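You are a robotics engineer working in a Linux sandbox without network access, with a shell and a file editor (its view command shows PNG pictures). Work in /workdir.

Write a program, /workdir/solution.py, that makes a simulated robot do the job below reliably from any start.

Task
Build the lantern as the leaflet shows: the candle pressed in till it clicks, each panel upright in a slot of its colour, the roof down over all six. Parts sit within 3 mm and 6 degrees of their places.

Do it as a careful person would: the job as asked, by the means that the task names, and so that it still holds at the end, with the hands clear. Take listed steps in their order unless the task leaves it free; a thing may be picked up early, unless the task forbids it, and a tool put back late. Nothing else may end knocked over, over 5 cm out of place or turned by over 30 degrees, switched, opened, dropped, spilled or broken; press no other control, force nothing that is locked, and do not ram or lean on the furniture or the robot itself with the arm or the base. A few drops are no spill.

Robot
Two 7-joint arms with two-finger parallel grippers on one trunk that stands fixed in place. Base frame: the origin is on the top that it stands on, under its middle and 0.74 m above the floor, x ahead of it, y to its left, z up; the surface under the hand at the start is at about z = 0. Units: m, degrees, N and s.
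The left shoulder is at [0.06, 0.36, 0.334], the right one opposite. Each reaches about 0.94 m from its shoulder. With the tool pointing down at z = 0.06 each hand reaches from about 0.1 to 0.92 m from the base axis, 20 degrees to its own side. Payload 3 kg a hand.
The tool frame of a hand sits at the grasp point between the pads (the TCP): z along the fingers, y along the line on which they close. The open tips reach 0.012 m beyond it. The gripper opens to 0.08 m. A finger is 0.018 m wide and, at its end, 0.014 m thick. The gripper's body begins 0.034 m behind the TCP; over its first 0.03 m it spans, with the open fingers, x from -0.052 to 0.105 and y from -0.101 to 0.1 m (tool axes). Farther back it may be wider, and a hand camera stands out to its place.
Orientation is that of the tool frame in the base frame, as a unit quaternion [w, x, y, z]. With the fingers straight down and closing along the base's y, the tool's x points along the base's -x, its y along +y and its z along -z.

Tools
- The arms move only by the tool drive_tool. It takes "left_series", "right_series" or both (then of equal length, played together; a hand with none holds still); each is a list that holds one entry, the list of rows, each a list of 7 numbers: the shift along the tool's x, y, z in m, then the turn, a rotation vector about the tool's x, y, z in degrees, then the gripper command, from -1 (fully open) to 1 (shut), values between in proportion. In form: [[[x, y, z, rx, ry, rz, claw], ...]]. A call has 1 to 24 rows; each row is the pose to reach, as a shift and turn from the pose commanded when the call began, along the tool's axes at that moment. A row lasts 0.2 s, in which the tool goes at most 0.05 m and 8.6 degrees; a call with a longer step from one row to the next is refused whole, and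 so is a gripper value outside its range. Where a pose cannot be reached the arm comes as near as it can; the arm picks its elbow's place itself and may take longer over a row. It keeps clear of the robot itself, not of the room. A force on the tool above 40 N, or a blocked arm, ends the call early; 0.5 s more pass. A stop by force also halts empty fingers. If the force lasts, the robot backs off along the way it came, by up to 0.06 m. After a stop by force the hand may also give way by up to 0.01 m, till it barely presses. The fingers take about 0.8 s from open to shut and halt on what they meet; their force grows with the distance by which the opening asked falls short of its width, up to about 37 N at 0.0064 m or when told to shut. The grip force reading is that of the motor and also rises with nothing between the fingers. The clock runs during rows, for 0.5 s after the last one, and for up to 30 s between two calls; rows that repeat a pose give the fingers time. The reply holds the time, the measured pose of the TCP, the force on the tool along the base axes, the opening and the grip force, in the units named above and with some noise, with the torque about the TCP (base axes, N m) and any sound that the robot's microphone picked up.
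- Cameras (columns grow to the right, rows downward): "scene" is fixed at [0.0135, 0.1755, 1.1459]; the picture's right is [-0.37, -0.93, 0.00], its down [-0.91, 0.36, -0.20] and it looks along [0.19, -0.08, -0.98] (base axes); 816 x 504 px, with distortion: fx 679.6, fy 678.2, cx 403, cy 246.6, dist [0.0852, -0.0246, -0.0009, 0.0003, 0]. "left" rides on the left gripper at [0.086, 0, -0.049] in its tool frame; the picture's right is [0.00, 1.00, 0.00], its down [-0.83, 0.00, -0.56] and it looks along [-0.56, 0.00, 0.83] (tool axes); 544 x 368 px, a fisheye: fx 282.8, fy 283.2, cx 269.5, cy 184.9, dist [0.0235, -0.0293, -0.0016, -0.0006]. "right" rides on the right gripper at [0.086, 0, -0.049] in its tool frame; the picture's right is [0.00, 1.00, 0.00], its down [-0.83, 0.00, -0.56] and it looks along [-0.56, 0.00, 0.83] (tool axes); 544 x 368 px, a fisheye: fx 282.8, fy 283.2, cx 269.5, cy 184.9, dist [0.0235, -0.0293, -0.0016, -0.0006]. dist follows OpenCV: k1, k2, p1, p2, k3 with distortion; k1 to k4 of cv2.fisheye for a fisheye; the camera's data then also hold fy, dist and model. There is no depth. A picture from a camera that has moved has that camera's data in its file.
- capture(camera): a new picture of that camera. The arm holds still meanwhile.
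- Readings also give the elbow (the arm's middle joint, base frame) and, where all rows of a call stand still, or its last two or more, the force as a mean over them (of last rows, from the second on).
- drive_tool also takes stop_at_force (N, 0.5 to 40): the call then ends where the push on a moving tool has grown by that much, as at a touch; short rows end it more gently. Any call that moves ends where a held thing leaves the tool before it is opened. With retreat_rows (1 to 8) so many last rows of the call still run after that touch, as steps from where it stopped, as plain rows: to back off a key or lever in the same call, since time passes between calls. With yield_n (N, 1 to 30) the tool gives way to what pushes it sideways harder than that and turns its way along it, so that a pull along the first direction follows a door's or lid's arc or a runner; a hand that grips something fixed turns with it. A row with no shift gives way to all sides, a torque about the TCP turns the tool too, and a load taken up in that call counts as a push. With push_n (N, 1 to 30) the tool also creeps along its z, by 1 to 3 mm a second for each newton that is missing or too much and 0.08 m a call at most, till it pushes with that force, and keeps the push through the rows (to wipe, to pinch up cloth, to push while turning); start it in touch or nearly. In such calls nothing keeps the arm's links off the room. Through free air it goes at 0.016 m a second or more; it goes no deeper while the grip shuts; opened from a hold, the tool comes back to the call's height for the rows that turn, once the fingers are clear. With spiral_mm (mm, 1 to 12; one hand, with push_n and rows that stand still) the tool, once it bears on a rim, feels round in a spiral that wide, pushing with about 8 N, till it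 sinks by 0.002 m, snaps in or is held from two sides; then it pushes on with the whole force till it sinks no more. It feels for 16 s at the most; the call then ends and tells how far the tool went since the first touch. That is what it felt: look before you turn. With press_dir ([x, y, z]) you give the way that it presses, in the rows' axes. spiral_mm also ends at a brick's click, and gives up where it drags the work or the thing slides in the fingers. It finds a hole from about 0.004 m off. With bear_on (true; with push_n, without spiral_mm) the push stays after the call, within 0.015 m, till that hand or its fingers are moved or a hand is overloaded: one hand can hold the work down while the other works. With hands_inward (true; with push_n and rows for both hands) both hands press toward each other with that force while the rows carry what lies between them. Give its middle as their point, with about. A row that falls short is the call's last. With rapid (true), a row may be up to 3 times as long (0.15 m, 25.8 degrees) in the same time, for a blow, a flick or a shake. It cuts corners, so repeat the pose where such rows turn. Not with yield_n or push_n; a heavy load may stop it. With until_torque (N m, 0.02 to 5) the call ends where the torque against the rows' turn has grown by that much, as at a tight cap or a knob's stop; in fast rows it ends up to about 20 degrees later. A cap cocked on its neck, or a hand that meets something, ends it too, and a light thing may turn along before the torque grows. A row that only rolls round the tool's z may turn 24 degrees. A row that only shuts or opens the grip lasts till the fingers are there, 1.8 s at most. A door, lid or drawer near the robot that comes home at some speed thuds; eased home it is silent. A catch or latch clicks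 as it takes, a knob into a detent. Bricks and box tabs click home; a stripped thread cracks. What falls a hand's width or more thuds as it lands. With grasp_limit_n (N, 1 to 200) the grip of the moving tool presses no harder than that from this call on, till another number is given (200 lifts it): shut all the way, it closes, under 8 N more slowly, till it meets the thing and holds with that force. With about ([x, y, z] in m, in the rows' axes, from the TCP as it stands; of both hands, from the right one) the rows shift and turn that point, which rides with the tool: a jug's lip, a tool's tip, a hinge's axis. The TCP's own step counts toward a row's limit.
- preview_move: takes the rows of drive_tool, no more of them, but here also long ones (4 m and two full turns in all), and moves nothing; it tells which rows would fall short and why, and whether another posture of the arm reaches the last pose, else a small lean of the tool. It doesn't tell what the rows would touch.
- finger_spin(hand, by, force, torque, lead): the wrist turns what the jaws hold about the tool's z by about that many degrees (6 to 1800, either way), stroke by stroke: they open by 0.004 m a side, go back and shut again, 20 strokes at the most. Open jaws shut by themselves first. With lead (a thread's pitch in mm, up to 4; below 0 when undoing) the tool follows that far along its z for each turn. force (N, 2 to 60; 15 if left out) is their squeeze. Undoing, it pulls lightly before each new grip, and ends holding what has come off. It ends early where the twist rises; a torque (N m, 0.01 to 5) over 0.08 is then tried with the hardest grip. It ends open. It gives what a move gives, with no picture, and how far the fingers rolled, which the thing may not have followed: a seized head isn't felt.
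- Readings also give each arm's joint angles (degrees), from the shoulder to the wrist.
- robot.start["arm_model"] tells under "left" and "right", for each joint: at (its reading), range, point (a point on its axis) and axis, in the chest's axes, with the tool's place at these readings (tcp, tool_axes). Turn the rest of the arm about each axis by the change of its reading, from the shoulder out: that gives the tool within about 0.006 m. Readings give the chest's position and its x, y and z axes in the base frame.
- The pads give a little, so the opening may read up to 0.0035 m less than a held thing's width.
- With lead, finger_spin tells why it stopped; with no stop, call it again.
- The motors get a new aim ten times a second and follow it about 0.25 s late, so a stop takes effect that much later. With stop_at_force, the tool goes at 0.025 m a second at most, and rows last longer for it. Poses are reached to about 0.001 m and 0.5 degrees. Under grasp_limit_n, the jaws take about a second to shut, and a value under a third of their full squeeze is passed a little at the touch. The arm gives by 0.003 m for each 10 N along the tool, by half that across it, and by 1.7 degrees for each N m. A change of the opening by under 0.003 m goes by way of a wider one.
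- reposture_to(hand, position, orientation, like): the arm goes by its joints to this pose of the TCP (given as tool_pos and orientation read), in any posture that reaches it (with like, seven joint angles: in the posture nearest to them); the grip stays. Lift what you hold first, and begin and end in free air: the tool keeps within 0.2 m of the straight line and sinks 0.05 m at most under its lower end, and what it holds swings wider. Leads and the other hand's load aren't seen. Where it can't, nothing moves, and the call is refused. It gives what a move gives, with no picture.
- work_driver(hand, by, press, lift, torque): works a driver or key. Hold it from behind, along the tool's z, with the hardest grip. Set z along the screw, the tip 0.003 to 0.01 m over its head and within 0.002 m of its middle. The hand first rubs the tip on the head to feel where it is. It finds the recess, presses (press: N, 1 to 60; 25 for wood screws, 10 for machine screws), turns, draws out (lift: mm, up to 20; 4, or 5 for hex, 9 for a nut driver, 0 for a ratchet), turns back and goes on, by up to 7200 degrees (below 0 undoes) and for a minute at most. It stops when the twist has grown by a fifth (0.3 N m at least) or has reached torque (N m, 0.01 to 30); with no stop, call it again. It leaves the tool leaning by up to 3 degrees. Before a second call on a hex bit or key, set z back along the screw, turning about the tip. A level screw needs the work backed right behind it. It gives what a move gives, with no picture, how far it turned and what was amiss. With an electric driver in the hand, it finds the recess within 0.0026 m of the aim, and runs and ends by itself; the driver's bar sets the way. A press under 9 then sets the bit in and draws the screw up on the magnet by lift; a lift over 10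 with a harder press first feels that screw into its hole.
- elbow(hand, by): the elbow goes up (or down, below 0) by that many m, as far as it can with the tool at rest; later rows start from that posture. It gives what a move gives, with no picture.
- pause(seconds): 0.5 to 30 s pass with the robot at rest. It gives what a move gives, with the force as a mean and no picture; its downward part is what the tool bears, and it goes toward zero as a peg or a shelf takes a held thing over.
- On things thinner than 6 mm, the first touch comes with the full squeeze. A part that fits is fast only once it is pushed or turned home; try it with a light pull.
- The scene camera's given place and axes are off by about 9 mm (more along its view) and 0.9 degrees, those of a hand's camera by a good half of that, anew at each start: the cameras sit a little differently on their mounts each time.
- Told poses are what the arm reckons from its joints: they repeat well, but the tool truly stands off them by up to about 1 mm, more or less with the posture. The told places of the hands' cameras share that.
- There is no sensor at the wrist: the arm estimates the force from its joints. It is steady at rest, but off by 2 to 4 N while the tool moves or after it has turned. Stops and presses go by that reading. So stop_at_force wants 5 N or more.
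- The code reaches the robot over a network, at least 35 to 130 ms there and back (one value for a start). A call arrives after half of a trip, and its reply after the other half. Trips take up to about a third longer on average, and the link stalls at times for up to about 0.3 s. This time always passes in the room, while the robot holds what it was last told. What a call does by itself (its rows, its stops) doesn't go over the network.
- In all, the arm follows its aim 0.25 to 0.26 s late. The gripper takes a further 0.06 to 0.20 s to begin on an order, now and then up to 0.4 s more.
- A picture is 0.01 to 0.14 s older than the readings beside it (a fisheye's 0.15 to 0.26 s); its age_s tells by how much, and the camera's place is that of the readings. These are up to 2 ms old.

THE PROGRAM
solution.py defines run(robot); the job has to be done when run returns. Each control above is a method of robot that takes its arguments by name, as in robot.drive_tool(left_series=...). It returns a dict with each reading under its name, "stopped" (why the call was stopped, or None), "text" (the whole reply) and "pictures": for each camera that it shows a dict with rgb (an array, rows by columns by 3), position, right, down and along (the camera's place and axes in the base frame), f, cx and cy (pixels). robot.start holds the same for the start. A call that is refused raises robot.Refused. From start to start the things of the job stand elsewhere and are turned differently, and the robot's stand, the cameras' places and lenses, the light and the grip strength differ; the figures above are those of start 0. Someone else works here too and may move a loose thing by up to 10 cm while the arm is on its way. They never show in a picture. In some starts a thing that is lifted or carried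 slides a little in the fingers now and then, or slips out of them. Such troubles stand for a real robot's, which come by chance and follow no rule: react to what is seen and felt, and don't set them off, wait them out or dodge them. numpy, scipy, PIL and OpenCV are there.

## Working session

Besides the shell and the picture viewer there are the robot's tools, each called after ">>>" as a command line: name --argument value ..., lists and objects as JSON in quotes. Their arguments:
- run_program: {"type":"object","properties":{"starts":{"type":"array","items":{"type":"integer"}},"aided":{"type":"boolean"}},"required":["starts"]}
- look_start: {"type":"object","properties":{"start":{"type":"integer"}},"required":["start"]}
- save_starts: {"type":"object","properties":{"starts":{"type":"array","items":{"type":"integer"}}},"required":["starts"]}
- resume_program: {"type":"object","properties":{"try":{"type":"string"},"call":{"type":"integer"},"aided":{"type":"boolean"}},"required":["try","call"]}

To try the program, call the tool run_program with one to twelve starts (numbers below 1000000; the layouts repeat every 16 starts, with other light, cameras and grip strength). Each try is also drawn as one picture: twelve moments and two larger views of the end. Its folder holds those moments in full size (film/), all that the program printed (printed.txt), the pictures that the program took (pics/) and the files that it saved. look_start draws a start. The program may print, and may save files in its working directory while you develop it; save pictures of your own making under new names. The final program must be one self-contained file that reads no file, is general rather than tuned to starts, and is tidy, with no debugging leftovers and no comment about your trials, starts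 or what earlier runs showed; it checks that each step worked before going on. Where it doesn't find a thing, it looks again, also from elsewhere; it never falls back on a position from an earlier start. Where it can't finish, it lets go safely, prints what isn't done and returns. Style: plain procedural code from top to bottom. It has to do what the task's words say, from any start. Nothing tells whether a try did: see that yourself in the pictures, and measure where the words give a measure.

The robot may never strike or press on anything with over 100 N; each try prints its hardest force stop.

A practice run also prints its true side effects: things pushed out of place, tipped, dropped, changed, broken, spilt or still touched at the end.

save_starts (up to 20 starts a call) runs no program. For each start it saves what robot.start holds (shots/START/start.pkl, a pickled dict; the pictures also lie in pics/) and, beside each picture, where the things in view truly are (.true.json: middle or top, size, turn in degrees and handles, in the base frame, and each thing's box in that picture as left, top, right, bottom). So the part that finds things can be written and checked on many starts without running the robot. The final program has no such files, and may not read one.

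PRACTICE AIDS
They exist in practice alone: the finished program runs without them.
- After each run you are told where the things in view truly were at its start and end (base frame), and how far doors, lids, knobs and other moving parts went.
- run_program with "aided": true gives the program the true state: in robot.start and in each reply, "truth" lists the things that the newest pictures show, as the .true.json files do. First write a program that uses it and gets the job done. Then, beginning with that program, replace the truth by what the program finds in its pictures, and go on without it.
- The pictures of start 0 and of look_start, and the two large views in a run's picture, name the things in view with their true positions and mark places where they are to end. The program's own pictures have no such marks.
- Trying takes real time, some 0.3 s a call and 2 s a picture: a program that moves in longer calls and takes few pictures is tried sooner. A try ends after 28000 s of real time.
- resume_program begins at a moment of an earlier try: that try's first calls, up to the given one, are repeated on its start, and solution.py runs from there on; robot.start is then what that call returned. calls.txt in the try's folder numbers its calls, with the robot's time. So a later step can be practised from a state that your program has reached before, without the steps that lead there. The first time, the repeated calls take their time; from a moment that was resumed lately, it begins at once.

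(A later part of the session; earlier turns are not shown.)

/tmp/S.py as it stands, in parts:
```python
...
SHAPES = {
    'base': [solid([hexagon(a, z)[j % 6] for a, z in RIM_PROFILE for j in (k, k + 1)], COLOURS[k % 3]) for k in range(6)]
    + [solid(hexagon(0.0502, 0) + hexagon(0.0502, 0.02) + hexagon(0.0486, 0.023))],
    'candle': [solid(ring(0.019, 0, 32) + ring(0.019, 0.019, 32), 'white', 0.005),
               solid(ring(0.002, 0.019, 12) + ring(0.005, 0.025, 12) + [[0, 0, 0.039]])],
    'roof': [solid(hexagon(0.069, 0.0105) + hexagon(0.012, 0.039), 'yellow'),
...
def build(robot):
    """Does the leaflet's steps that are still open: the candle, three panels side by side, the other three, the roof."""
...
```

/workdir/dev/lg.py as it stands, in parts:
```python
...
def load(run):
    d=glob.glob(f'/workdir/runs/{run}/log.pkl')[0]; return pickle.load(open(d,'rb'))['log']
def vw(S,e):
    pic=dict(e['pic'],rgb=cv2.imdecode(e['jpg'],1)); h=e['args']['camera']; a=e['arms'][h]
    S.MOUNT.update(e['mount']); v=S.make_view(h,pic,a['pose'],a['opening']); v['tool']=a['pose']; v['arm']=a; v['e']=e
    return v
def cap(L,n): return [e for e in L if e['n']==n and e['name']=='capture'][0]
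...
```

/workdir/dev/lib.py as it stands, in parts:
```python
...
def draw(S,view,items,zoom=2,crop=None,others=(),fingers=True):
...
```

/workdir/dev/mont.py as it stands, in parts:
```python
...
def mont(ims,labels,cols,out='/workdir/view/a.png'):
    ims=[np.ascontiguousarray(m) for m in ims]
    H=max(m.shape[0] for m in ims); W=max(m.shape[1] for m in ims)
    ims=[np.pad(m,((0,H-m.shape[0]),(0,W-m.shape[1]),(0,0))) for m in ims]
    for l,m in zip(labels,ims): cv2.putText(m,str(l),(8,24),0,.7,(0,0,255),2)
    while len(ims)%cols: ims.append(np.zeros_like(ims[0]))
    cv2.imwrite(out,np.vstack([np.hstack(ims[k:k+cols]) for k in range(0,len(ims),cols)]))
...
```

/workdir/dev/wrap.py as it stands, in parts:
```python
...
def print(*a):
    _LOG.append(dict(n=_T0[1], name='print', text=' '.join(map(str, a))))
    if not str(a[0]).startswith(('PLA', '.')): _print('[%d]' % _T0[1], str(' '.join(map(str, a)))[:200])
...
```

```bash
cd /workdir; cat src/e_find.py src/f_job.py
```

```text
# ---------------------------------------------------------------- finding the things

CAMERA = shift(0.086, 0, -0.049) @ turn('y', -34.2)
# Where the survey's tool goes, as x, y and tilt for the left hand; the right one mirrors it.
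SURVEYS = [[(0.47, 0.42, 40), (0.49, 0.1, 45), (0.25, 0.07, 15)], [(0.42, 0.5, 30), (0.4, 0.18, 40), (0.3, -0.04, 25)]]
# How many there are of each kind, and the least score at which one counts as found.
WANTED = {'leaflet': (1, 0.35), 'base': (1, 0.45), 'roof': (1, 0.55), 'holder': (2, 0.45), 'candle': (1, 0.4),
          **{colour: (2, 0.35) for colour in COLOURS}}
LEANING = np.array([0.01, 0.01, 2e-4, 0.02, 0.005, 0.15])


def name_of(kind):
    return 'the %s panel' % kind if kind in COLOURS else 'the ' + kind


def unknown_ground(height):
    """Stands in for what has not been found yet."""
    return add_thing('unknown', np.eye(4), [box((0, -0.7, -1), (0.72, 0.62, height), spacing=9)])


def overview(robot, round_number):
    views = []
    for hand in HANDS:
        set_fingers(robot, hand, 0.08)
        for x, y, tilt in SURVEYS[round_number % len(SURVEYS)]:
            turns = [0, 25, -25, 50, -50, 90, -90]
            chains = [[shift(x, SIDE[hand] * y, 0.36) @ downward(yaw, tilt)] for yaw in turns]
            reach(robot, hand, chains, THINGS, np.abs(turns) / 15)
            views.append(look(robot, hand))
    return views


def gap_to(thing, points):
    """How far outside a thing's hull the nearest of the points lies."""
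    planes = thing['hull']['planes'] @ inverse(thing['pose'])
    return (np.asarray(points) @ planes[:, :3].T + planes[:, 3]).max(-1).min()


def freedom_of(kind):
    return LEANING if kind in COLOURS else ON_TABLE


def move_thing(thing, pose):
    """Notes a thing's new pose. What is built into the base goes with it."""
    thing['pose'] = pose
    if thing['kind'] == 'base':
        for part in THINGS:
            if part['seat'] is not None:
                part['pose'] = pose @ part['seat']


def find_cartons(views):
    """Notes whatever large brown things stand about, as blocks to keep clear of."""
    brown = (from_above(views, 'wood', 0.008, TABLE) > 0.5).astype(np.uint8)
    brown = cv2.morphologyEx(cv2.morphologyEx(brown, cv2.MORPH_CLOSE, np.ones((9, 9))), cv2.MORPH_OPEN, np.ones((36, 36)))
    for contour in cv2.findContours(brown, cv2.RETR_EXTERNAL, cv2.CHAIN_APPROX_SIMPLE)[0]:
        corners = cv2.boxPoints(cv2.minAreaRect(contour))[:, ::-1] * CELL + TABLE[::2]
        if all(gap_to(thing, [[*corners.mean(0), 0.01]]) > 0.02 for thing in things('base', 'roof', 'holder')):
            add_thing('carton', np.eye(4), [solid([[x, y, z] for x, y in corners for z in (0, 0.16)], spacing=9)])


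def find_things(views):
    """Finds everything anew that is not built in yet. Returns the kinds that are missing."""
    former = things('base')
    THINGS[:] = [thing for thing in THINGS if thing['seat'] is not None]
    missing = []
    for kind, (count, least) in WANTED.items():
        for pose, score in search(views, kind, TABLE, 8):
            in_the_way = things('leaflet', kind) if kind in COLOURS + ('candle',) else things('leaflet', 'base', kind)
            clear = all(gap_to(thing, apply(pose, grid((-0.01, 0.01), [0], [0.012]))) > 0.015 for thing in in_the_way)
            if score > least and clear and len(things(kind)) < count and pose[0, 3] > 0.03:
                if kind == 'base' and former and angle(pose, former[0]['pose']) > 90:
                    pose = pose @ turn('z', 180)
                move_thing(add_thing(kind, pose), pose @ shift(z=FLOOR * (kind in COLOURS)))
        missing += [kind] * (count - len(things(kind)))
    find_cartons(views)
    return missing


def refine(views):
    for thing in things('base', 'roof', 'candle', 'holder', *COLOURS):
        if thing['seat'] is None:
            others = [other for other in all_but(thing) if other['kind'] != 'carton']
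            move_thing(thing, fit(views, thing['shape'], thing['pose'], others, freedom_of(thing['kind']))[0])


def aimed_at(point, span, yaw, tilt):
    """The tool pose at which the camera looks at a point from that far off."""
    return frame(point) @ downward(yaw, tilt) @ turn('y', -34.2) @ shift(z=-span) @ inverse(CAMERA)


def calibrate(robot, hand, far_views):
    """Measures how a hand's camera sits on its mount, from pictures of the base taken from several sides."""
    base = things('base')[0]
    views, used = [], []
    for span, tilts in ((0.24, (15, 30)), (0.17, (0, 15, -15)), (0.2, (0, 15, 30, -15))):
        options = [(yaw, tilt) for yaw in range(0, 360, 30) for tilt in tilts]
        nearness = [sum(6 * max(0, 1 - angle(turn('z', yaw), turn('z', other)) / 110) for other in used) for yaw, _ in options]
        chains = [[aimed_at(apply(base['pose'], [0, 0, 0.02]), span, *option)] for option in options]
        used.append(options[reach(robot, hand, chains, THINGS, np.array(nearness))][0])
        views.append(look(robot, hand))
    views += [view for view in far_views if view['hand'] == hand]
    pose, shares = fit(views, base['shape'], base['pose'], all_but(base), reaches=(20, 14, 10, 7, 5, 3, 2, 2), calibrate=hand)
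    if shares[:3].min() < 0.5:
        MOUNT[hand] = np.zeros(6)
        raise Trouble('the base did not look as expected')
    move_thing(base, pose)


def survey(robot, first_round):
    """Looks over the table, if need be again from elsewhere, till every part is found."""
    views = []
    for round_number in (first_round, first_round + 1):
        ground = unknown_ground(0.27)
        try:
            views += overview(robot, round_number)
        finally:
            THINGS[:] = all_but(ground)
        missing = find_things(views)
        if not missing:
            break
    if 'base' in missing or 'leaflet' in missing:
        raise Trouble('the base or the leaflet is not to be seen')
    for hand in HANDS[::-1]:
        if not MOUNT[hand].any():
            calibrate(robot, hand, views)
    refine(views)


def locate(view, thing):
    """Measures a thing's pose from close by. It must be about where it was last seen."""
    pose, shares = fit([view], thing['shape'], thing['pose'], all_but(thing), freedom_of(thing['kind']), reaches=(14, 9, 5, 3, 2, 2))
    if shares[0] < 0.45:
        raise Trouble('%s is not where it was' % name_of(thing['kind']))
    move_thing(thing, pose)


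# ---------------------------------------------------------------- building

# Per part: its width in the fingers, their opening, the height and tilts of the grip, the step between the grip's turns,
# the turn after which the part looks the same, and how far to the side the hand looks from when taking and when placing it.
HANDLING = {
    'candle': dict(width=0.038, opening=0.056, height=0.021, tilts=(0, 15, -15, 28, -28), step=20, symmetry=20, aside=(0, 0)),
    'roof': dict(width=0.022, opening=0.046, height=0.053, tilts=(0, 15, -15, 28, -28, 40), step=20, symmetry=60, aside=(0, 0.19)),
    **{colour: dict(width=0.0035, opening=0.024, height=0.107, tilts=(0, 12, -12, 24, -24), step=180, symmetry=180, aside=(0.028, 0.028))
       for colour in COLOURS}}
SEATS = {'candle': shift(z=FLOOR), 'roof': shift(z=0.111)}
CARRY_HEIGHT = 0.145
IN_HAND = np.array([0.004, 0.001, 0.002, 0.01, 0.04, 0.01])


def level(thing):
    """A thing's pose without its lean, and at the same place where it is gripped."""
    height = HANDLING[thing['kind']]['height']
    return frame(apply(thing['pose'], [0, 0, height])) @ turn('z', yaw_of(thing['pose'])) @ shift(z=-height)


def way_to(pose, grip, aside):
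    """The tool's way to a part at this pose: high up and to the side, lower down to look, right over it, at it."""
    tool = pose @ grip
    x, y = aside * tool[:2, 1]
    return [shift(x, y, max(0.045, CARRY_HEIGHT - pose[2, 3])) @ tool, shift(x, y, 0.045) @ tool, shift(z=0.03) @ tool, tool]


def outward(pose, grip):
    """The sides along the grip's y from which a place in the base can be approached."""
    across = (pose @ grip)[:2, 1] @ (pose[:2, 3] - things('base')[0]['pose'][:2, 3])
    return (np.sign(across),) * 2 if abs(across) > 0.02 else (1, -1)


def grips_for(kind):
    handling = HANDLING[kind]
    options = [(yaw, tilt) for tilt in handling['tilts'] for yaw in range(0, 360, handling['step'])]
    return [shift(z=handling['height'] + abs(tilt) / 20000) @ downward(yaw, tilt) for yaw, tilt in options], np.abs(options)[:, 1] / 25


def taking_strain(hand, thing):
    handling, (grips, _) = HANDLING[thing['kind']], grips_for(thing['kind'])
    sides = (1, -1) if handling['aside'][0] else (0,)
    chains = [way_to(level(thing), grip, side * handling['aside'][0]) for grip in grips for side in sides]
    return postures(hand, chains, all_but(thing), handling['opening'])[0].reshape(len(grips), -1).min(1)


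def placing_strain(hand, kind, seat, obstacles):
    """Per grip, the least strain with which a part that is held so goes into its seat, turned whichever way fits."""
    handling, (grips, awkwardness) = HANDLING[kind], grips_for(kind)
    pose = things('base')[0]['pose'] @ seat
    chains = [way_to(pose, grip, side * handling['aside'][1]) for grip in grips for side in outward(pose, grip)]
    strain = postures(hand, chains, obstacles, handling['width'] + 0.01)[0]
    strain = strain.reshape(len(handling['tilts']), 360 // handling['symmetry'], -1, 2)
    return np.broadcast_to(strain.min((1, 3))[:, None], strain.shape[:3]).ravel() + awkwardness


def plan(thing, seat):
    """The least strain with which one hand takes a thing to a seat, that hand, and the strain that each grip brings at the seat."""
    options = []
    for hand in HANDS:
        placing = placing_strain(hand, thing['kind'], seat, all_but(thing, *things('base')))
        options.append(((taking_strain(hand, thing) + placing).min(), hand, placing))
    return min(options, key=lambda option: option[0])


def take(robot, hand, thing, placing):
    arm, handling, (grips, _) = ARMS[hand], HANDLING[thing['kind']], grips_for(thing['kind'])
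    options = [(k, side * handling['aside'][0]) for k in np.flatnonzero(np.isfinite(placing)) for side in (1, -1)]
    set_fingers(robot, hand, handling['opening'])
    chains = [way_to(level(thing), grips[k], aside) for k, aside in options]
    k, aside = options[reach(robot, hand, chains, all_but(thing), placing[[k for k, _ in options]])]
    glide(robot, hand, way_to(level(thing), grips[k], aside)[1], rest=2)
    locate(look(robot, hand), thing)
    high, _, over, at = way_to(level(thing), grips[k], aside)
    glide(robot, hand, over)
    glide(robot, hand, at, 0.005, stop_at_force=8)
    look(robot, hand)
    set_fingers(robot, hand, 0)
    if abs(arm['opening'] - handling['width'] + 0.001) > 0.003 or arm['opening'] < 0.0015:
        set_fingers(robot, hand, handling['opening'])
        raise Trouble('the fingers missed %s' % name_of(thing['kind']))
    arm['load'], thing['in_hand'] = thing, inverse(grips[k])
    glide(robot, hand, over, 0.01, rest=0)
    glide(robot, hand, high)


def measure_load(view, hand):
    arm = ARMS[hand]
    thing = arm['load']
    pose, shares = fit([view], thing['shape'], arm['pose'] @ thing['in_hand'], all_but(thing), IN_HAND, arm['pose'], (14, 9, 5, 3, 2, 2))
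    if shares[0] < 0.3:
        raise Trouble('%s is not to be made out in the fingers' % name_of(thing['kind']))
    thing['pose'], thing['in_hand'] = pose, inverse(arm['pose']) @ pose


def press_home(robot, hand, tool):
    """Lowers the load till it bears on something. Returns whether that was its seat."""
    arm = ARMS[hand]
    kind = arm['load']['kind']
    glide(robot, hand, shift(z=0.021 if kind in COLOURS else 0.012) @ tool, rest=2)
    reply = drive(robot, hand, shift(z=-0.006) @ tool, 0.003, stop_at_force=15 if kind == 'candle' else 7)
    if kind == 'candle':
        return 'snap' in reply['text'] or 'click' in reply['text']
    return reply['stopped'] is not None and arm['pose'][2, 3] - tool[2, 3] < (0.006 if kind in COLOURS else 0.003)


def place(robot, hand, thing, seat):
    arm, handling, base = ARMS[hand], HANDLING[thing['kind']], things('base')[0]
    seats = [seat @ turn('z', yaw) for yaw in range(0, 360, handling['symmetry'])]
    options = [(seat, side * handling['aside'][1]) for seat in seats for side in outward(base['pose'] @ seat, inverse(thing['in_hand']))]
    way = lambda seat, aside: way_to(base['pose'] @ seat, inverse(thing['in_hand']), aside)
    seat, aside = options[reach(robot, hand, [way(*option) for option in options], all_but(thing, base))]
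    for _ in range(4):
        glide(robot, hand, way(seat, aside)[1], rest=2)
        view = look(robot, hand)
        measure_load(view, hand)
        locate(view, base)
        _, beside, over, at = way(seat, aside)
        glide(robot, hand, over, 0.02, rest=0)
        if press_home(robot, hand, at):
            break
        glide(robot, hand, over, 0.015)
    else:
        raise Trouble('%s does not go into its place' % name_of(thing['kind']))
    arm['load'], thing['seat'] = None, seat
    move_thing(base, base['pose'])
    set_fingers(robot, hand, handling['width'] + 0.012)
    glide(robot, hand, over, 0.015, rest=0)
    glide(robot, hand, beside, rest=2)
    view = look(robot, hand)
    locate(view, base)
    pose, shares = fit([view], thing['shape'], thing['pose'], all_but(thing), np.array([0.003] * 3 + [0.03] * 3))
    print('PLACED', thing['kind'], (inverse(thing['pose']) @ pose)[:3, 3].round(4), round(angle(pose, thing['pose']), 1), shares.round(2))
    glide(robot, hand, shift(z=max(0, 0.17 - beside[2, 3])) @ beside, rest=0)


def loose(kind):
    return [thing for thing in things(kind) if thing['seat'] is None]


def taken(seat):
    return any(thing['seat'] is not None and distance(thing['seat'], seat) < 0.01 for thing in THINGS)


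def build(robot):
    """Does the leaflet's steps that are still open: the candle, three panels side by side, the other three, the roof."""
    for kind, seat in [('candle', SEATS['candle'])] + [(COLOURS[k % 3], SLOTS[k]) for k in (5, 4, 3, 2, 1, 0)] + [('roof', SEATS['roof'])]:
        if taken(seat):
            continue
        parts = loose(kind)
        if not parts:
            raise Trouble('%s is not to be found' % name_of(kind))
        plans = [plan(part, seat) for part in parts]
        later = [plan(part, turn('z', 180) @ seat)[0] for part in parts[::-1]] if len(parts) == 2 else [0]
        best = np.argmin([min(now[0], 100) + min(then, 50) for now, then in zip(plans, later)])
        strain, hand, placing = plans[best]
        print('PLAN', kind, parts[best]['pose'][:2, 3].round(3), hand, round(strain, 1))
        if not np.isfinite(strain):
            raise Trouble('neither hand can take %s to its place' % name_of(kind))
        take(robot, hand, parts[best], placing)
        place(robot, hand, parts[best], seat)


def rise(robot):
    for hand, arm in ARMS.items():
        if arm['pose'][2, 3] < 0.33:
            drive(robot, hand, shift(z=0.35 - arm['pose'][2, 3]) @ arm['aim'], 0.04)


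def run(robot):
    THINGS.clear()
    for hand in HANDS:
        ARMS[hand] = dict(model=load_model(hand, robot.start), claw=-1.0, load=None, shunned=[])
        MOUNT[hand] = np.zeros(6)
    take_readings(robot.start)
    for arm in ARMS.values():
        arm['aim'] = arm['pose']
    for attempt in range(3):
        try:
            rise(robot)
            survey(robot, attempt)
            build(robot)
            break
        except Trouble as trouble:
            print(trouble)
            if any(arm['load'] for arm in ARMS.values()):
                break
    rise(robot)
```

```bash
cd /workdir/dev; cat mk.sh wrap.py lib.py lg.py; cat mock.py
```

```text
#!/bin/bash
# usage: mk.sh [final | limit seconds [extra file]]
cat /workdir/src/[a-z]_*.py > /workdir/solution.py
if [ "$1" != final ]; then [ -n "$2" ] && cat $2 >> /workdir/solution.py; echo "_LIMIT = ${1:-900}" >> /workdir/solution.py; cat /workdir/dev/wrap.py >> /workdir/solution.py; fi
python -m py_compile /workdir/solution.py && wc -l /workdir/solution.py


# ======== development wrapper: logging and a wall-clock guard
import time as _time, pickle as _pickle
_LOG = []
_T0 = [0, 0]
class _Spy:
    def __init__(self, robot):
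        self._r = robot; self.start = robot.start; self.Refused = robot.Refused
    def __getattr__(self, name):
        f = getattr(self._r, name)
        def call(**k):
            if _time.time() - _T0[0] > _LIMIT or _T0[1] > 900:
                raise SystemExit('guard')
            _T0[1] += 1
            try:
                r = f(**k)
            except self._r.Refused as e:
                _LOG.append(dict(n=_T0[1], name=name, args=k, refused=str(e))); _T0[1] -= 0
                raise
            odd = [l for l in r['text'].split('\n') if not l.startswith(('left_', 'right_', 'chest', 'clock', 'left joints allow', 'right joints allow', 'taken'))]
            e = dict(n=_T0[1], name=name, args=k, reply={a: b for a, b in r.items() if a != 'pictures'}, odd=odd, wall=_time.time() - _T0[0])
            if name == 'capture':
                e.update(arms={h: dict(a, load=a['load'] and dict(kind=a['load']['kind'], in_hand=a['load']['in_hand'])) for h, a in ARMS.items()},
                         mount=dict(MOUNT), things=[dict(kind=t['kind'], pose=t['pose'], seat=t['seat'], corners=t['hull']['corners']) for t in THINGS],
                         jpg=cv2.imencode('.png', r['pictures'][k['camera']]['rgb'])[1], pic={a: b for a, b in r['pictures'][k['camera']].items() if a != 'rgb'})
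            _LOG.append(e)
            return r
        return call
_fit = fit
def fit(views, shape, pose, *a, **k):
    out = _fit(views, shape, pose, *a, **k)
    _LOG.append(dict(n=_T0[1], name='fit', kind=[n for n, s in SHAPES.items() if s is shape], before=pose, pose=out[0], shares=out[1], held=len(a) > 2))
    return out
_print = print
def print(*a):
    _LOG.append(dict(n=_T0[1], name='print', text=' '.join(map(str, a))))
    if not str(a[0]).startswith(('PLA', '.')): _print('[%d]' % _T0[1], str(' '.join(map(str, a)))[:200])
_run = run
def run(robot):
    _T0[:] = _time.time(), 0; _LOG.clear()
    try:
        _run(_Spy(robot))
    except SystemExit:
        _print('GUARD')
    finally:
        _pickle.dump(dict(log=_LOG, start={a: b for a, b in robot.start.items() if a != 'pictures'}), open('log.pkl', 'wb'))
        _print('calls', _T0[1], 'wall %.0f' % (_time.time() - _T0[0]), 'began', _time.strftime('%H:%M:%S', _time.gmtime(_T0[0])), 'built', sum(t['seat'] is not None for t in THINGS))
import types,glob,numpy as np,cv2,pickle,json,os,sys
from mont import mont
np.set_printoptions(precision=3,suppress=True,linewidth=200)
def build(parts=None):
    S=types.ModuleType('S')
    src=''.join(open(f).read() for f in sorted(glob.glob('/workdir/src/[a-z]_*.py')) if parts is None or os.path.basename(f)[0] in parts)
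    open('/tmp/S.py','w').write(src)
    exec(compile(src,'/tmp/S.py','exec'),S.__dict__)
    S.MOUNT.update(left=np.zeros(6),right=np.zeros(6))
    return S
def scene_px(p,pts):
    R=np.array([p[k] for k in ('right','down','along')]); c=(np.array(pts)-p['position'])@R.T
    uv,_=cv2.projectPoints(c,np.zeros(3),np.zeros(3),np.array([[p['f'],0,p['cx']],[0,p['fy'],p['cy']],[0,0,1]]),np.array(p['dist']))
    return uv[:,0],c[:,2]
def view_of(S,hand,pic,opening=0.08,tool=None):
    from scipy.spatial.transform import Rotation as R
    pic={k:(np.array(v) if isinstance(v,list) else v) for k,v in pic.items()}
    if tool is None:
        cam=S.frame(pic['position'],R.from_matrix(np.array([pic[k] for k in ('right','down','along')]).T).as_matrix())
        C=S.frame([.086,0,-.049],R.from_matrix(np.array([[0,1,0],[-.827,0,-.562],[-.562,0,.827]]).T).as_matrix())
        tool=cam@np.linalg.inv(C)
    v=S.make_view(hand,pic,tool,opening); v['tool']=tool
    return v
def draw(S,view,items,zoom=2,crop=None,others=(),fingers=True):
    im=np.clip(view['image'][:,:,::-1],0,255).astype(np.uint8)
    im=cv2.resize(im,None,fx=zoom,fy=zoom,interpolation=cv2.INTER_CUBIC); allp=[]
    for shape,T in items:
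        pts,uv,n,col=S.outline(view,shape,T,[(t['shape'],t['pose']) for t in others])
        if not len(uv): continue
        allp.append(uv); sh,found=S.find_edges(view,uv,n,col,2)
        for p,s,f in zip(uv,sh,found):
            q=((p+0.5)*zoom-0.5)*16
            cv2.circle(im,(int(q[0]),int(q[1])),18,(255,255,0) if f and abs(s)<1.2 else (0,0,255),-1,cv2.LINE_AA,4)
    if fingers:
        for shape,T in view['fingers']:
            for part in shape: cv2.polylines(im,[cv2.convexHull((S.project(view,S.apply(T,part['corners']))*zoom).astype(np.int32))],True,(0,255,255),1)
    if crop and allp:
        uv=np.vstack(allp); x0,y0=(np.maximum(uv.min(0)-15,0)*zoom).astype(int); x1,y1=((uv.max(0)+15)*zoom).astype(int)
        im=im[y0:y1,x0:x1]; z=min(crop/im.shape[0],crop/im.shape[1]); im=cv2.resize(im,None,fx=z,fy=z)
    return im
def yaw(T): return round(float(np.degrees(np.arctan2(T[1,0],T[0,0]))),1)
from lib import *
def load(run):
    d=glob.glob(f'/workdir/runs/{run}/log.pkl')[0]; return pickle.load(open(d,'rb'))['log']
def vw(S,e):
    pic=dict(e['pic'],rgb=cv2.imdecode(e['jpg'],1)); h=e['args']['camera']; a=e['arms'][h]
    S.MOUNT.update(e['mount']); v=S.make_view(h,pic,a['pose'],a['opening']); v['tool']=a['pose']; v['arm']=a; v['e']=e
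    return v
def cap(L,n): return [e for e in L if e['n']==n and e['name']=='capture'][0]
def restore(S,e):
    S.THINGS.clear(); S.MOUNT.update(e['mount'])
    for t in e['things']:
        x=S.add_thing(t['kind'],t['pose'],None if t['kind'] in S.SHAPES else [S.solid(t['corners'],spacing=9)]); x['seat']=t['seat']
def show(L,a=0,b=9999,moves=True):
    for e in L:
        if not a<=e['n']<=b: continue
        if e['name']=='print': print(e['n'],'   >>',e['text'])
        elif e['name']=='fit':
            d=np.linalg.inv(e['before'])@e['pose']; from scipy.spatial.transform import Rotation as R
            print(e['n'],'   fit',e['kind'],(e['pose'][:3,3]*1e3).round(1),yaw(e['pose']),'d',(d[:3,3]*1e3).round(1),R.from_matrix(d[:3,:3]).as_rotvec(degrees=True).round(1),e['shares'].round(2))
        elif 'refused' in e: print(e['n'],e['name'],'REFUSED',e['refused'])
        elif e['name']=='capture':
            if moves: print(e['n'],'capture',e['args']['camera'])
        elif moves or e['odd'] or e['reply']['stopped']:
            r=e['reply']; h=e['args'].get('hand') or ('left' if 'left_series' in e['args'] else 'right')
            print(e['n'],e['name'][:5],h[0],r[h+'_tool_pos'],'F',r[h+'_ft_force'],'op',r[h+'_opening'],'t',r['clock'],r['stopped'] or '',' | '.join(e['odd'])[:220])
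if __name__=='__main__':
    L=load(sys.argv[1]); a=sys.argv[2:]
    if a and a[0]=='pics':
        S=build('ab'); ns=list(map(int,a[2:])); mont([cv2.imdecode(cap(L,n)['jpg'],1)[:,:,::-1] for n in ns],ns,int(a[1]))
    elif a: show(L,int(a[0]),int(a[1]))
    else: show(L,moves=False)
from lib import *; from lay import *
import time,copy
from scipy.spatial.transform import Rotation as R
class Refused(Exception): pass
class Mock:
    Refused=Refused
    def __init__(s,S,n,mod=None):
        s.S=S; s.start=setup(S,n)
        if mod: mod(S)
        s.world=[dict(t) for t in S.THINGS]; s.q={h:np.array(s.start[h+'_joint angles']) for h in S.HANDS}; s.open={h:.08 for h in S.HANDS}
        s.calls=0; s.pics=0; s.clock=0; s.mingap=1; s.held={h:None for h in S.HANDS}
    def reply(s,stopped=None,text=''):
        r=dict(stopped=stopped,text=text); s.calls+=1
        for h in s.S.HANDS:
            T=s.S.forward(h,s.q[h])[0][0]; x,y,z,w=R.from_matrix(T[:3,:3]).as_quat()
            r.update({h+'_tool_pos':T[:3,3],h+'_orientation':[w,x,y,z],h+'_joint angles':s.q[h],h+'_opening':s.open[h],h+'_ft_force':[0,0,0]})
            if s.held[h]: s.held[h][0]['pose']=T@s.held[h][1]
        return r
    def capture(s,camera): s.pics+=1; return dict(pictures={camera:None})
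    def reposture_to(s,hand,position,orientation,like):
        s.clock+=.9+np.abs(np.array(like)-s.q[hand]).max()/35; s.q[hand]=np.array(like); return s.reply()
    def drive_tool(s,left_series=None,right_series=None,stop_at_force=None,**k):
        S=s.S; h='left' if left_series else 'right'; rows=(left_series or right_series)[0]; assert 1<=len(rows)<=24
        T0=S.forward(h,s.q[h])[0][0]; prev=np.zeros(6); s.clock+=.5+.2*len(rows)
        for row in rows:
            d=np.array(row[:6])-prev; prev=np.array(row[:6]); assert np.linalg.norm(d[:3])<=.05 and np.linalg.norm(d[3:])<=8.6,(d,)
            G=T0@S.frame(row[:3],R.from_rotvec(row[3:6],degrees=True).as_matrix())
            if s.held[h] and stop_at_force:
                t=s.held[h][0]; z=(G@s.held[h][1])[2,3]; B=[w for w in s.world if w['kind']=='base'][0]
                floor=.111 if t['kind']=='roof' else .006
                if t['kind']!='roof' and t['kind']=='candle' or t['kind']=='roof':
                    if np.linalg.norm((G@s.held[h][1])[:2,3]-B['pose'][:2,3])>.02: floor=0
                if z<floor:
                    s.q[h]=S.solve(h,S.shift(z=floor-z)@G,s.q[h][None],15)[0][0]; return s.reply('force','heard: snap')
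            q,ok=S.solve(h,G,s.q[h][None],15); s.q[h]=q[0]
            if not ok[0]: return s.reply()
            want=.04*(1-row[6])
            if want<1e-6 and not s.held[h]:
                c=[w for w in s.world if w['kind'] in S.HANDLING and np.linalg.norm(S.apply(w['pose'],[0,0,S.HANDLING[w['kind']]['height']])-G[:3,3])<.006]
                if c: s.held[h]=(c[0],S.inverse(G)@c[0]['pose'])
            if s.held[h] and want<S.HANDLING[s.held[h][0]['kind']]['width']: s.open[h]=S.HANDLING[s.held[h][0]['kind']]['width']-.0005
            else: s.open[h]=want; s.held[h]=None
        return s.reply()
def trial(S,n,mod=None,quiet=False):
    m=Mock(S,n,mod); out=[]
    S.print=lambda *a: out.append(' '.join(map(str,a)))
    S.make_view=lambda hand,*a: dict(hand=hand)
    def find(views):
        S.THINGS[:]=[t for t in S.THINGS if t['seat'] is not None]
        for w in m.world:
            if not any(t['kind']==w['kind'] and S.distance(t['pose'],w['pose'])<.005 for t in S.THINGS): S.THINGS.append(dict(w))
        return []
    S.find_things=find
    def fit(views,shape,pose,*a,calibrate=None,**k):
        if calibrate: S.MOUNT[calibrate]=np.ones(6)*1e-9
        return pose,np.ones(len(views))
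    S.fit=fit; t=time.time(); S.run(m)
    built=sum(t['seat'] is not None for t in S.THINGS)
    if not quiet: print(n,'built',built,'calls',m.calls,'pics',m.pics,'clock %.0f cpu %.0f'%(m.clock,time.time()-t),' '.join(o.split()[-2][0]+o.split()[-1] for o in out if o.startswith('PLAN')),[o for o in out if not o.startswith('PLA')],flush=True)
    return built,out
if __name__=='__main__':
    S=build()
    for n in map(int,sys.argv[1:]): trial(S,n)
```

```bash
cd /workdir/dev; cat lay.py mont.py; head -c 3500 ../truth16.txt; ls ../runs/007_start2 ../runs/007_start3; python lg.py 007_start3 125 160
```

```text
import re,pickle,numpy as np
def layouts():
    out={}
    for l in open('/workdir/truth16.txt'):
        if l.startswith('---'): cur=out.setdefault(int(l[3:]),[]); continue
        m=re.match(r'\s*(.*?) (\[.*?\]) (\[.*?\]) (\S+)',l)
        cur.append((m[1],eval(m[2]),eval(m[3]),float(m[4])))
    return out
def setup(S,n):
    s=pickle.load(open(f'/workdir/shots/{n}/start.pkl','rb'))
    S.THINGS.clear()
    for h in S.HANDS: S.ARMS[h]=dict(model=S.load_model(h,s),joints=np.array(s[h+'_joint angles']),opening=0.08,load=None,shunned=[])
    for name,c,size,yaw in layouts()[n]:
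        T=S.shift(c[0],c[1],0)@S.turn('z',yaw)
        if 'carton' in name: S.add_thing('carton',T,[S.box((-size[0]/2,-size[1]/2,0),(size[0]/2,size[1]/2,size[2]),spacing=1)])
        elif 'leaflet' in name: S.add_thing('leaflet',T@S.turn('z',90)@S.shift(-.0965))
        elif name.endswith('panel'): S.add_thing(name.split()[0],T@S.shift(z=.006))
        else: S.add_thing(name.split()[1],T)
    return s
import pickle,numpy as np,cv2,sys
def mont(ims,labels,cols,out='/workdir/view/a.png'):
    ims=[np.ascontiguousarray(m) for m in ims]
    H=max(m.shape[0] for m in ims); W=max(m.shape[1] for m in ims)
    ims=[np.pad(m,((0,H-m.shape[0]),(0,W-m.shape[1]),(0,0))) for m in ims]
    for l,m in zip(labels,ims): cv2.putText(m,str(l),(8,24),0,.7,(0,0,255),2)
    while len(ims)%cols: ims.append(np.zeros_like(ims[0]))
    cv2.imwrite(out,np.vstack([np.hstack(ims[k:k+cols]) for k in range(0,len(ims),cols)]))
if __name__=='__main__':
    L=pickle.load(open(sys.argv[1],'rb')); idx=[int(a) for a in sys.argv[3:]]
    mont([L[i]['pic']['rgb'][:,:,::-1] for i in idx],idx,int(sys.argv[2]))
--- 0
   battery candle [0.157, -0.108, 0.02] [0.038, 0.038, 0.039] -159.0 
   candle carton [0.64, 0.485, 0.035] [0.16, 0.12, 0.07] -84.0 
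   green panel [0.25, 0.287, 0.064] [0.054, 0.004, 0.115] -88.0 
   green panel [0.374, 0.426, 0.064] [0.054, 0.004, 0.115] -89.0 
   lantern base [0.354, 0.045, 0.012] [0.152, 0.132, 0.023] -178.0 
   lantern roof [0.337, -0.39, 0.034] [0.159, 0.138, 0.068] 140.0 
   leaflet [0.603, 0.053, 0.133] [0.42, 0.193, 0.265] -87.0 
   orange panel [0.247, 0.373, 0.064] [0.054, 0.004, 0.115] -88.0 
   orange panel [0.378, 0.254, 0.064] [0.054, 0.004, 0.115] -89.0 
   panel holder [0.25, 0.287, 0.012] [0.25, 0.056, 0.023] -88.0 
   panel holder [0.376, 0.34, 0.012] [0.25, 0.056, 0.023] -89.0 
   pink panel [0.252, 0.201, 0.064] [0.054, 0.004, 0.115] -88.0 
   pink panel [0.376, 0.34, 0.064] [0.054, 0.004, 0.115] -89.0 
--- 1
   battery candle [0.298, -0.474, 0.02] [0.038, 0.038, 0.039] -98.0 
   candle carton [0.59, 0.335, 0.035] [0.16, 0.12, 0.07] -84.0 
   green panel [0.139, 0.089, 0.064] [0.054, 0.004, 0.115] -90.0 
   green panel [0.291, 0.244, 0.064] [0.054, 0.004, 0.115] -85.0 
   lantern base [0.27, -0.077, 0.012] [0.152, 0.132, 0.023] 100.0 
   lantern kit carton [0.58, -0.595, 0.075] [0.24, 0.16, 0.15] -94.0 
   lantern roof [0.231, -0.32, 0.034] [0.159, 0.138, 0.068] -148.0 
   leaflet [0.558, -0.16, 0.133] [0.42, 0.193, 0.265] -91.0 
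   orange panel [0.138, 0.175, 0.064] [0.054, 0.004, 0.115] -90.0 
   orange panel [0.306, 0.073, 0.064] [0.054, 0.004, 0.115] -85.0 
   panel holder [0.299, 0.158, 0.012] [0.25, 0.056, 0.023] -85.0 
   pink panel [0.14, 0.003, 0.064] [0.054, 0.004, 0.115] -90.0 
   pink panel [0.299, 0.158, 0.064] [0.054, 0.004, 0.115] -85.0 
--- 2
   battery candle [0.395, 0.01, 0.02] [0.038, 0.038, 0.039] -23.0 
   candle carton [0.64, 0.485, 0.035] [0.16, 0.12, 0.07] -84.0 
   green panel [0.282, 0.252, 0.064] [0.054, 0.004, 0.115] -93.0 
   green panel [0.388, 0.345, 0.064] [0.054, 0.004, 0.115] -90.0 
   lantern base [0.247, -0.003, 0.012] [0.152, 0.132, 0.023] -104.0 
   lantern roof [0.179, -0.23, 0.034] [0.159, 0.138, 0.068] -178.0 
   leaflet [0.555, 0.096, 0.133] [0.42, 0.193, 0.265] -87.0 
   orange panel [0.286, 0.338, 0.064] [0.054, 0.004, 0.115] -93.0 
   orange panel [0.389, 0.173, 0.064] [0.054, 0.004, 0.115] -90.0 
   panel holder [0.282, 0.252, 0.012] [0.25, 0.056, 0.023] -93.0 
   panel holder [0.388, 0.259, 0.012] [0.25, 0.056, 0.023] -90.0 
   pink panel [0.277, 0.166, 0.064] [0.054, 0.004, 0.115] -93.0 
   pink panel [0.388, 0.259, 0.064] [0.054, 0.004, 0.115] -90.0 
--- 3
   battery candle [0.442, -0.395, 0.02] [0.038, 0.038, 0.039] -163.0 
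   candle carton [0.64, 0.335, 0.035] [0.16, 0.12, 0.07] -84.0 
   green panel [0.213, 0.085, 0.064] [0.054, 0.004, 0.115] -95.0 
   green panel [0.428, 0.209, 0.064] [0.054, 0.004, 0.115] -116.0 
   lantern base [0.343, -0.218, 0.012] [0.152, 0.132, 0.023] -19.0 
   lantern kit carton [0.63, -0.595, 0.075] [0.24, 0.16, 0.15] -94.0 
   lantern roof [0.256, -0.431, 0.034] [0.159, 0.138, 0.068] 99.0 
   leaflet [0.596, -0.15, 0.133] [0.42, 0.193, 0.265] -86.0 
   orange panel [0.22, 0.171, 0.064] [0.054, 0.004, 0.115] -95.0 
   orange panel [0.352, 0.054, 0.064] [0.054, 0.004, 0.115] -116.0 
   panel holder [0.39, 0.132, 0.012] [0.25, 0.056, 0.023] -116.0 
   pink panel [0.205, -0.001, 0.064] [0.054, 0.004, 0.115] -95.0 
   pink panel [0.39, 0.132, 0.064] [0.054, 0.004, 0.115] -116.0 
--- 4
   battery candle [0.417, -0.058, 0../runs/007_start2:
calls.txt
film
film.png
log.pkl
pics
printed.txt
solution.py

../runs/007_start3:
calls.txt
film
film.png
log.pkl
pics
printed.txt
solution.py
125 repos l [0.2328, -0.0043, 0.2523] F [-0.9, 1.1, -0.3] op 0.0241 t 204.8  
126 drive l [0.2332, -0.0042, 0.1578] F [-0.4, 1.1, -0.5] op 0.0241 t 206.3  
127 capture left
127    fit ['pink'] [205.6  -1.8   6. ] 85.0 d [-0.7  1.2  0. ] [ 0.8 -0.   0.4] [0.74]
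128 drive l [0.2061, -0.0022, 0.1428] F [0.2, -0.6, -0.1] op 0.0241 t 207.4  
129 drive l [0.2059, -0.0024, 0.1128] F [-1.1, 1.8, 1.0] op 0.0241 t 209.6  
130 capture left
131 drive l [0.2059, -0.0023, 0.1128] F [-1.3, 1.8, 0.9] op 0.0036 t 210.8  
132 drive l [0.206, -0.0018, 0.1431] F [-2.0, 0.7, -0.8] op 0.0036 t 212.2  
133 drive l [0.2336, -0.0044, 0.2523] F [-1.1, 0.4, -1.3] op 0.0036 t 213.8  
134 repos l [0.368, -0.1437, 0.2518] F [-1.6, 1.2, -0.5] op 0.0036 t 216.4  
135 drive l [0.3678, -0.143, 0.1577] F [-1.4, 2.5, -2.1] op 0.0036 t 218.1  
136 capture left
136    fit ['pink'] [ 367.5 -144.2   50.8] 160.3 d [0.1 1.2 0.1] [ 0.3  0.1 -1.2] [0.76]
136    fit ['base'] [ 343.3 -219.2    0. ] 161.6 d [-0.9 -0.3 -0. ] [ 0.  -0.  -0.1] [0.75]
137 drive l [0.3604, -0.1697, 0.1431] F [-0.7, 1.9, -0.5] op 0.0036 t 219.2  
138 drive l [0.3605, -0.1688, 0.1341] F [-0.3, 2.7, -0.1] op 0.0036 t 220.4  
139 drive l [0.3611, -0.1702, 0.128] F [-0.2, 0.1, -0.6] op 0.0036 t 221.9 stopped in row 5 (left hand): the force on the tool changed by as much as was asked; the commanded pose now lies on the row's line, as far along as the tool got stopped in row 5 (left hand): the force on the tool changed by as much as was asked; the commanded pose now lies on the row's line, as far along as the tool got
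140 drive l [0.3596, -0.1684, 0.1423] F [-0.9, -1.5, -0.7] op 0.0036 t 222.9  
141 drive l [0.3676, -0.1414, 0.1574] F [-0.8, -0.9, -1.3] op 0.0036 t 224.1  
142 capture left
142    fit ['pink'] [ 366.9 -141.9   50.6] 161.0 d [0.3 0.1 0.1] [ 0.   0.2 -0.6] [0.82]
142    fit ['base'] [ 344.1 -219.4    0. ] 162.4 d [-0.8 -0.1  0. ] [0.  0.  0.8] [0.75]
143 drive l [0.3608, -0.1692, 0.1426] F [-0.1, 0.1, -0.9] op 0.0036 t 225.3  
144 drive l [0.3602, -0.1689, 0.1335] F [-0.8, 0.5, -0.3] op 0.0036 t 226.5  
145 drive l [0.3604, -0.1693, 0.1299] F [0.2, -1.1, -0.1] op 0.0036 t 227.7 stopped in row 3 (left hand): the force on the tool changed by as much as was asked; the commanded pose now lies on the row's line, as far along as the tool got stopped in row 3 (left hand): the force on the tool changed by as much as was asked; the commanded pose now lies on the row's line, as far along as the tool got
146 drive l [0.3613, -0.1689, 0.1424] F [1.7, -1.8, -1.9] op 0.0036 t 228.7  
147 drive l [0.3684, -0.1414, 0.1572] F [0.7, -1.1, -0.9] op 0.0036 t 229.9  
148 capture left
148    fit ['pink'] [ 367.5 -142.6   50.5] 162.4 d [-0.3  0.   0.1] [-0.1  0.7 -0.1] [0.85]
148    fit ['base'] [ 344.1 -219.4   -0. ] 162.4 d [-0. -0. -0.] [-0. -0.  0.] [0.7]
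149 drive l [0.3621, -0.1688, 0.1426] F [0.1, -1.0, -0.3] op 0.0036 t 231.2  
150 drive l [0.3624, -0.1687, 0.1336] F [0.1, -0.6, 1.0] op 0.0036 t 232.6  
151 drive l [0.3625, -0.1684, 0.1304] F [0.2, -0.7, -0.6] op 0.0036 t 234.0 stopped in row 4 (left hand): the force on the tool changed by as much as was asked; the commanded pose now lies on the row's line, as far along as the tool got stopped in row 4 (left hand): the force on the tool changed by as much as was asked; the commanded pose now lies on the row's line, as far along as the tool got
152 drive l [0.362, -0.169, 0.1423] F [0.5, -0.8, -3.0] op 0.0036 t 235.0  
153 drive l [0.3694, -0.1421, 0.1571] F [-1.0, -0.5, -2.6] op 0.0036 t 236.2  
154 capture left
154    fit ['pink'] [ 367.2 -142.    51. ] 162.1 d [ 0.4 -0.1  0.6] [ 0.   0.  -0.2] [0.78]
154    fit ['base'] [ 344.2 -219.6   -0. ] 162.3 d [-0.1  0.2 -0. ] [-0.  -0.  -0.1] [0.77]
155 drive l [0.3625, -0.1701, 0.1413] F [0.2, -0.1, -0.8] op 0.0036 t 237.3  
156 drive l [0.3626, -0.1699, 0.1332] F [0.1, -1.0, -1.7] op 0.0036 t 238.4  
157 drive l [0.3626, -0.1699, 0.1302] F [0.1, 0.6, 1.2] op 0.0036 t 239.6 stopped in row 3 (left hand): the force on the tool changed by as much as was asked; the commanded pose now lies on the row's line, as far along as the tool got stopped in row 3 (left hand): the force on the tool changed by as much as was asked; the commanded pose now lies on the row's line, as far along as the tool got
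158 drive l [0.3623, -0.1697, 0.142] F [0.0, 0.1, 0.3] op 0.0036 t 240.6  
158    >> the pink panel does not go into its place
159 drive l [0.3628, -0.1695, 0.3499] F [-0.9, 0.8, -0.2] op 0.0036 t 242.6  
160 drive r [0.2117, -0.7696, 0.3503] F [2.8, -3.5, -3.0] op 0.0798 t 244.5  
```

View /workdir/start0/pics/000_scene.png

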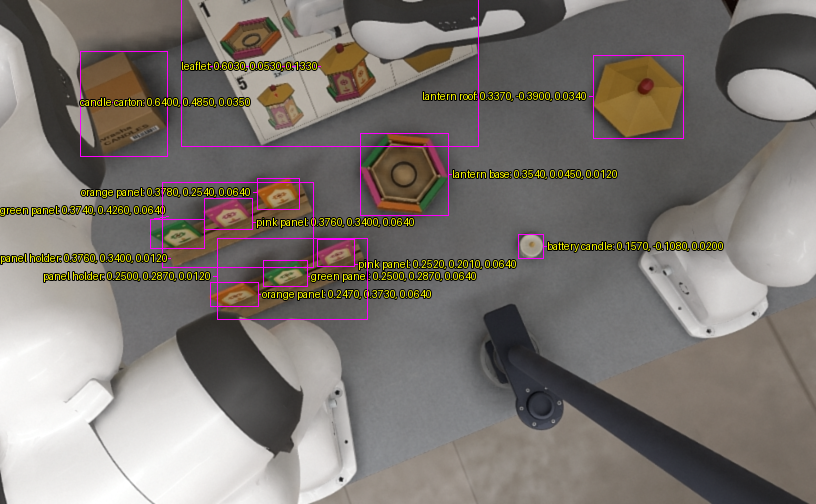

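```bash
cd /workdir/dev; cat > d1.py <<'E'
from lg import *
S=build('ab'); L=load('007_start3'); ims=[]; ns=[136,142,148,154]
for n in ns:
    e=cap(L,n); v=vw(S,e); fits=[f for f in L if f['n']==n and f['name']=='fit']
    ims.append(draw(S,v,[(S.SHAPES[f['kind'][0]],f['pose']) for f in fits],zoom=4,crop=800))
    print(n,[(t['name'],t.get('middle') or t.get('top'),t.get('turn')) for t in e['reply']['truth'] if 'base' in t['name'] or 'pink' in t['name']] if 'name' in e['reply']['truth'][0] else e['reply']['truth'])
mont(ims,ns,2)
E
python d1.py | cut -c1-1200
```

```text
136 [('lantern base', None, None), ('pink panel', None, None), ('pink panel', None, None)]
142 [('lantern base', None, None), ('pink panel', None, None), ('pink panel', None, None)]
148 [('lantern base', None, None), ('pink panel', None, None), ('pink panel', None, None)]
154 [('lantern base', None, None), ('pink panel', None, None), ('pink panel', None, None)]
```

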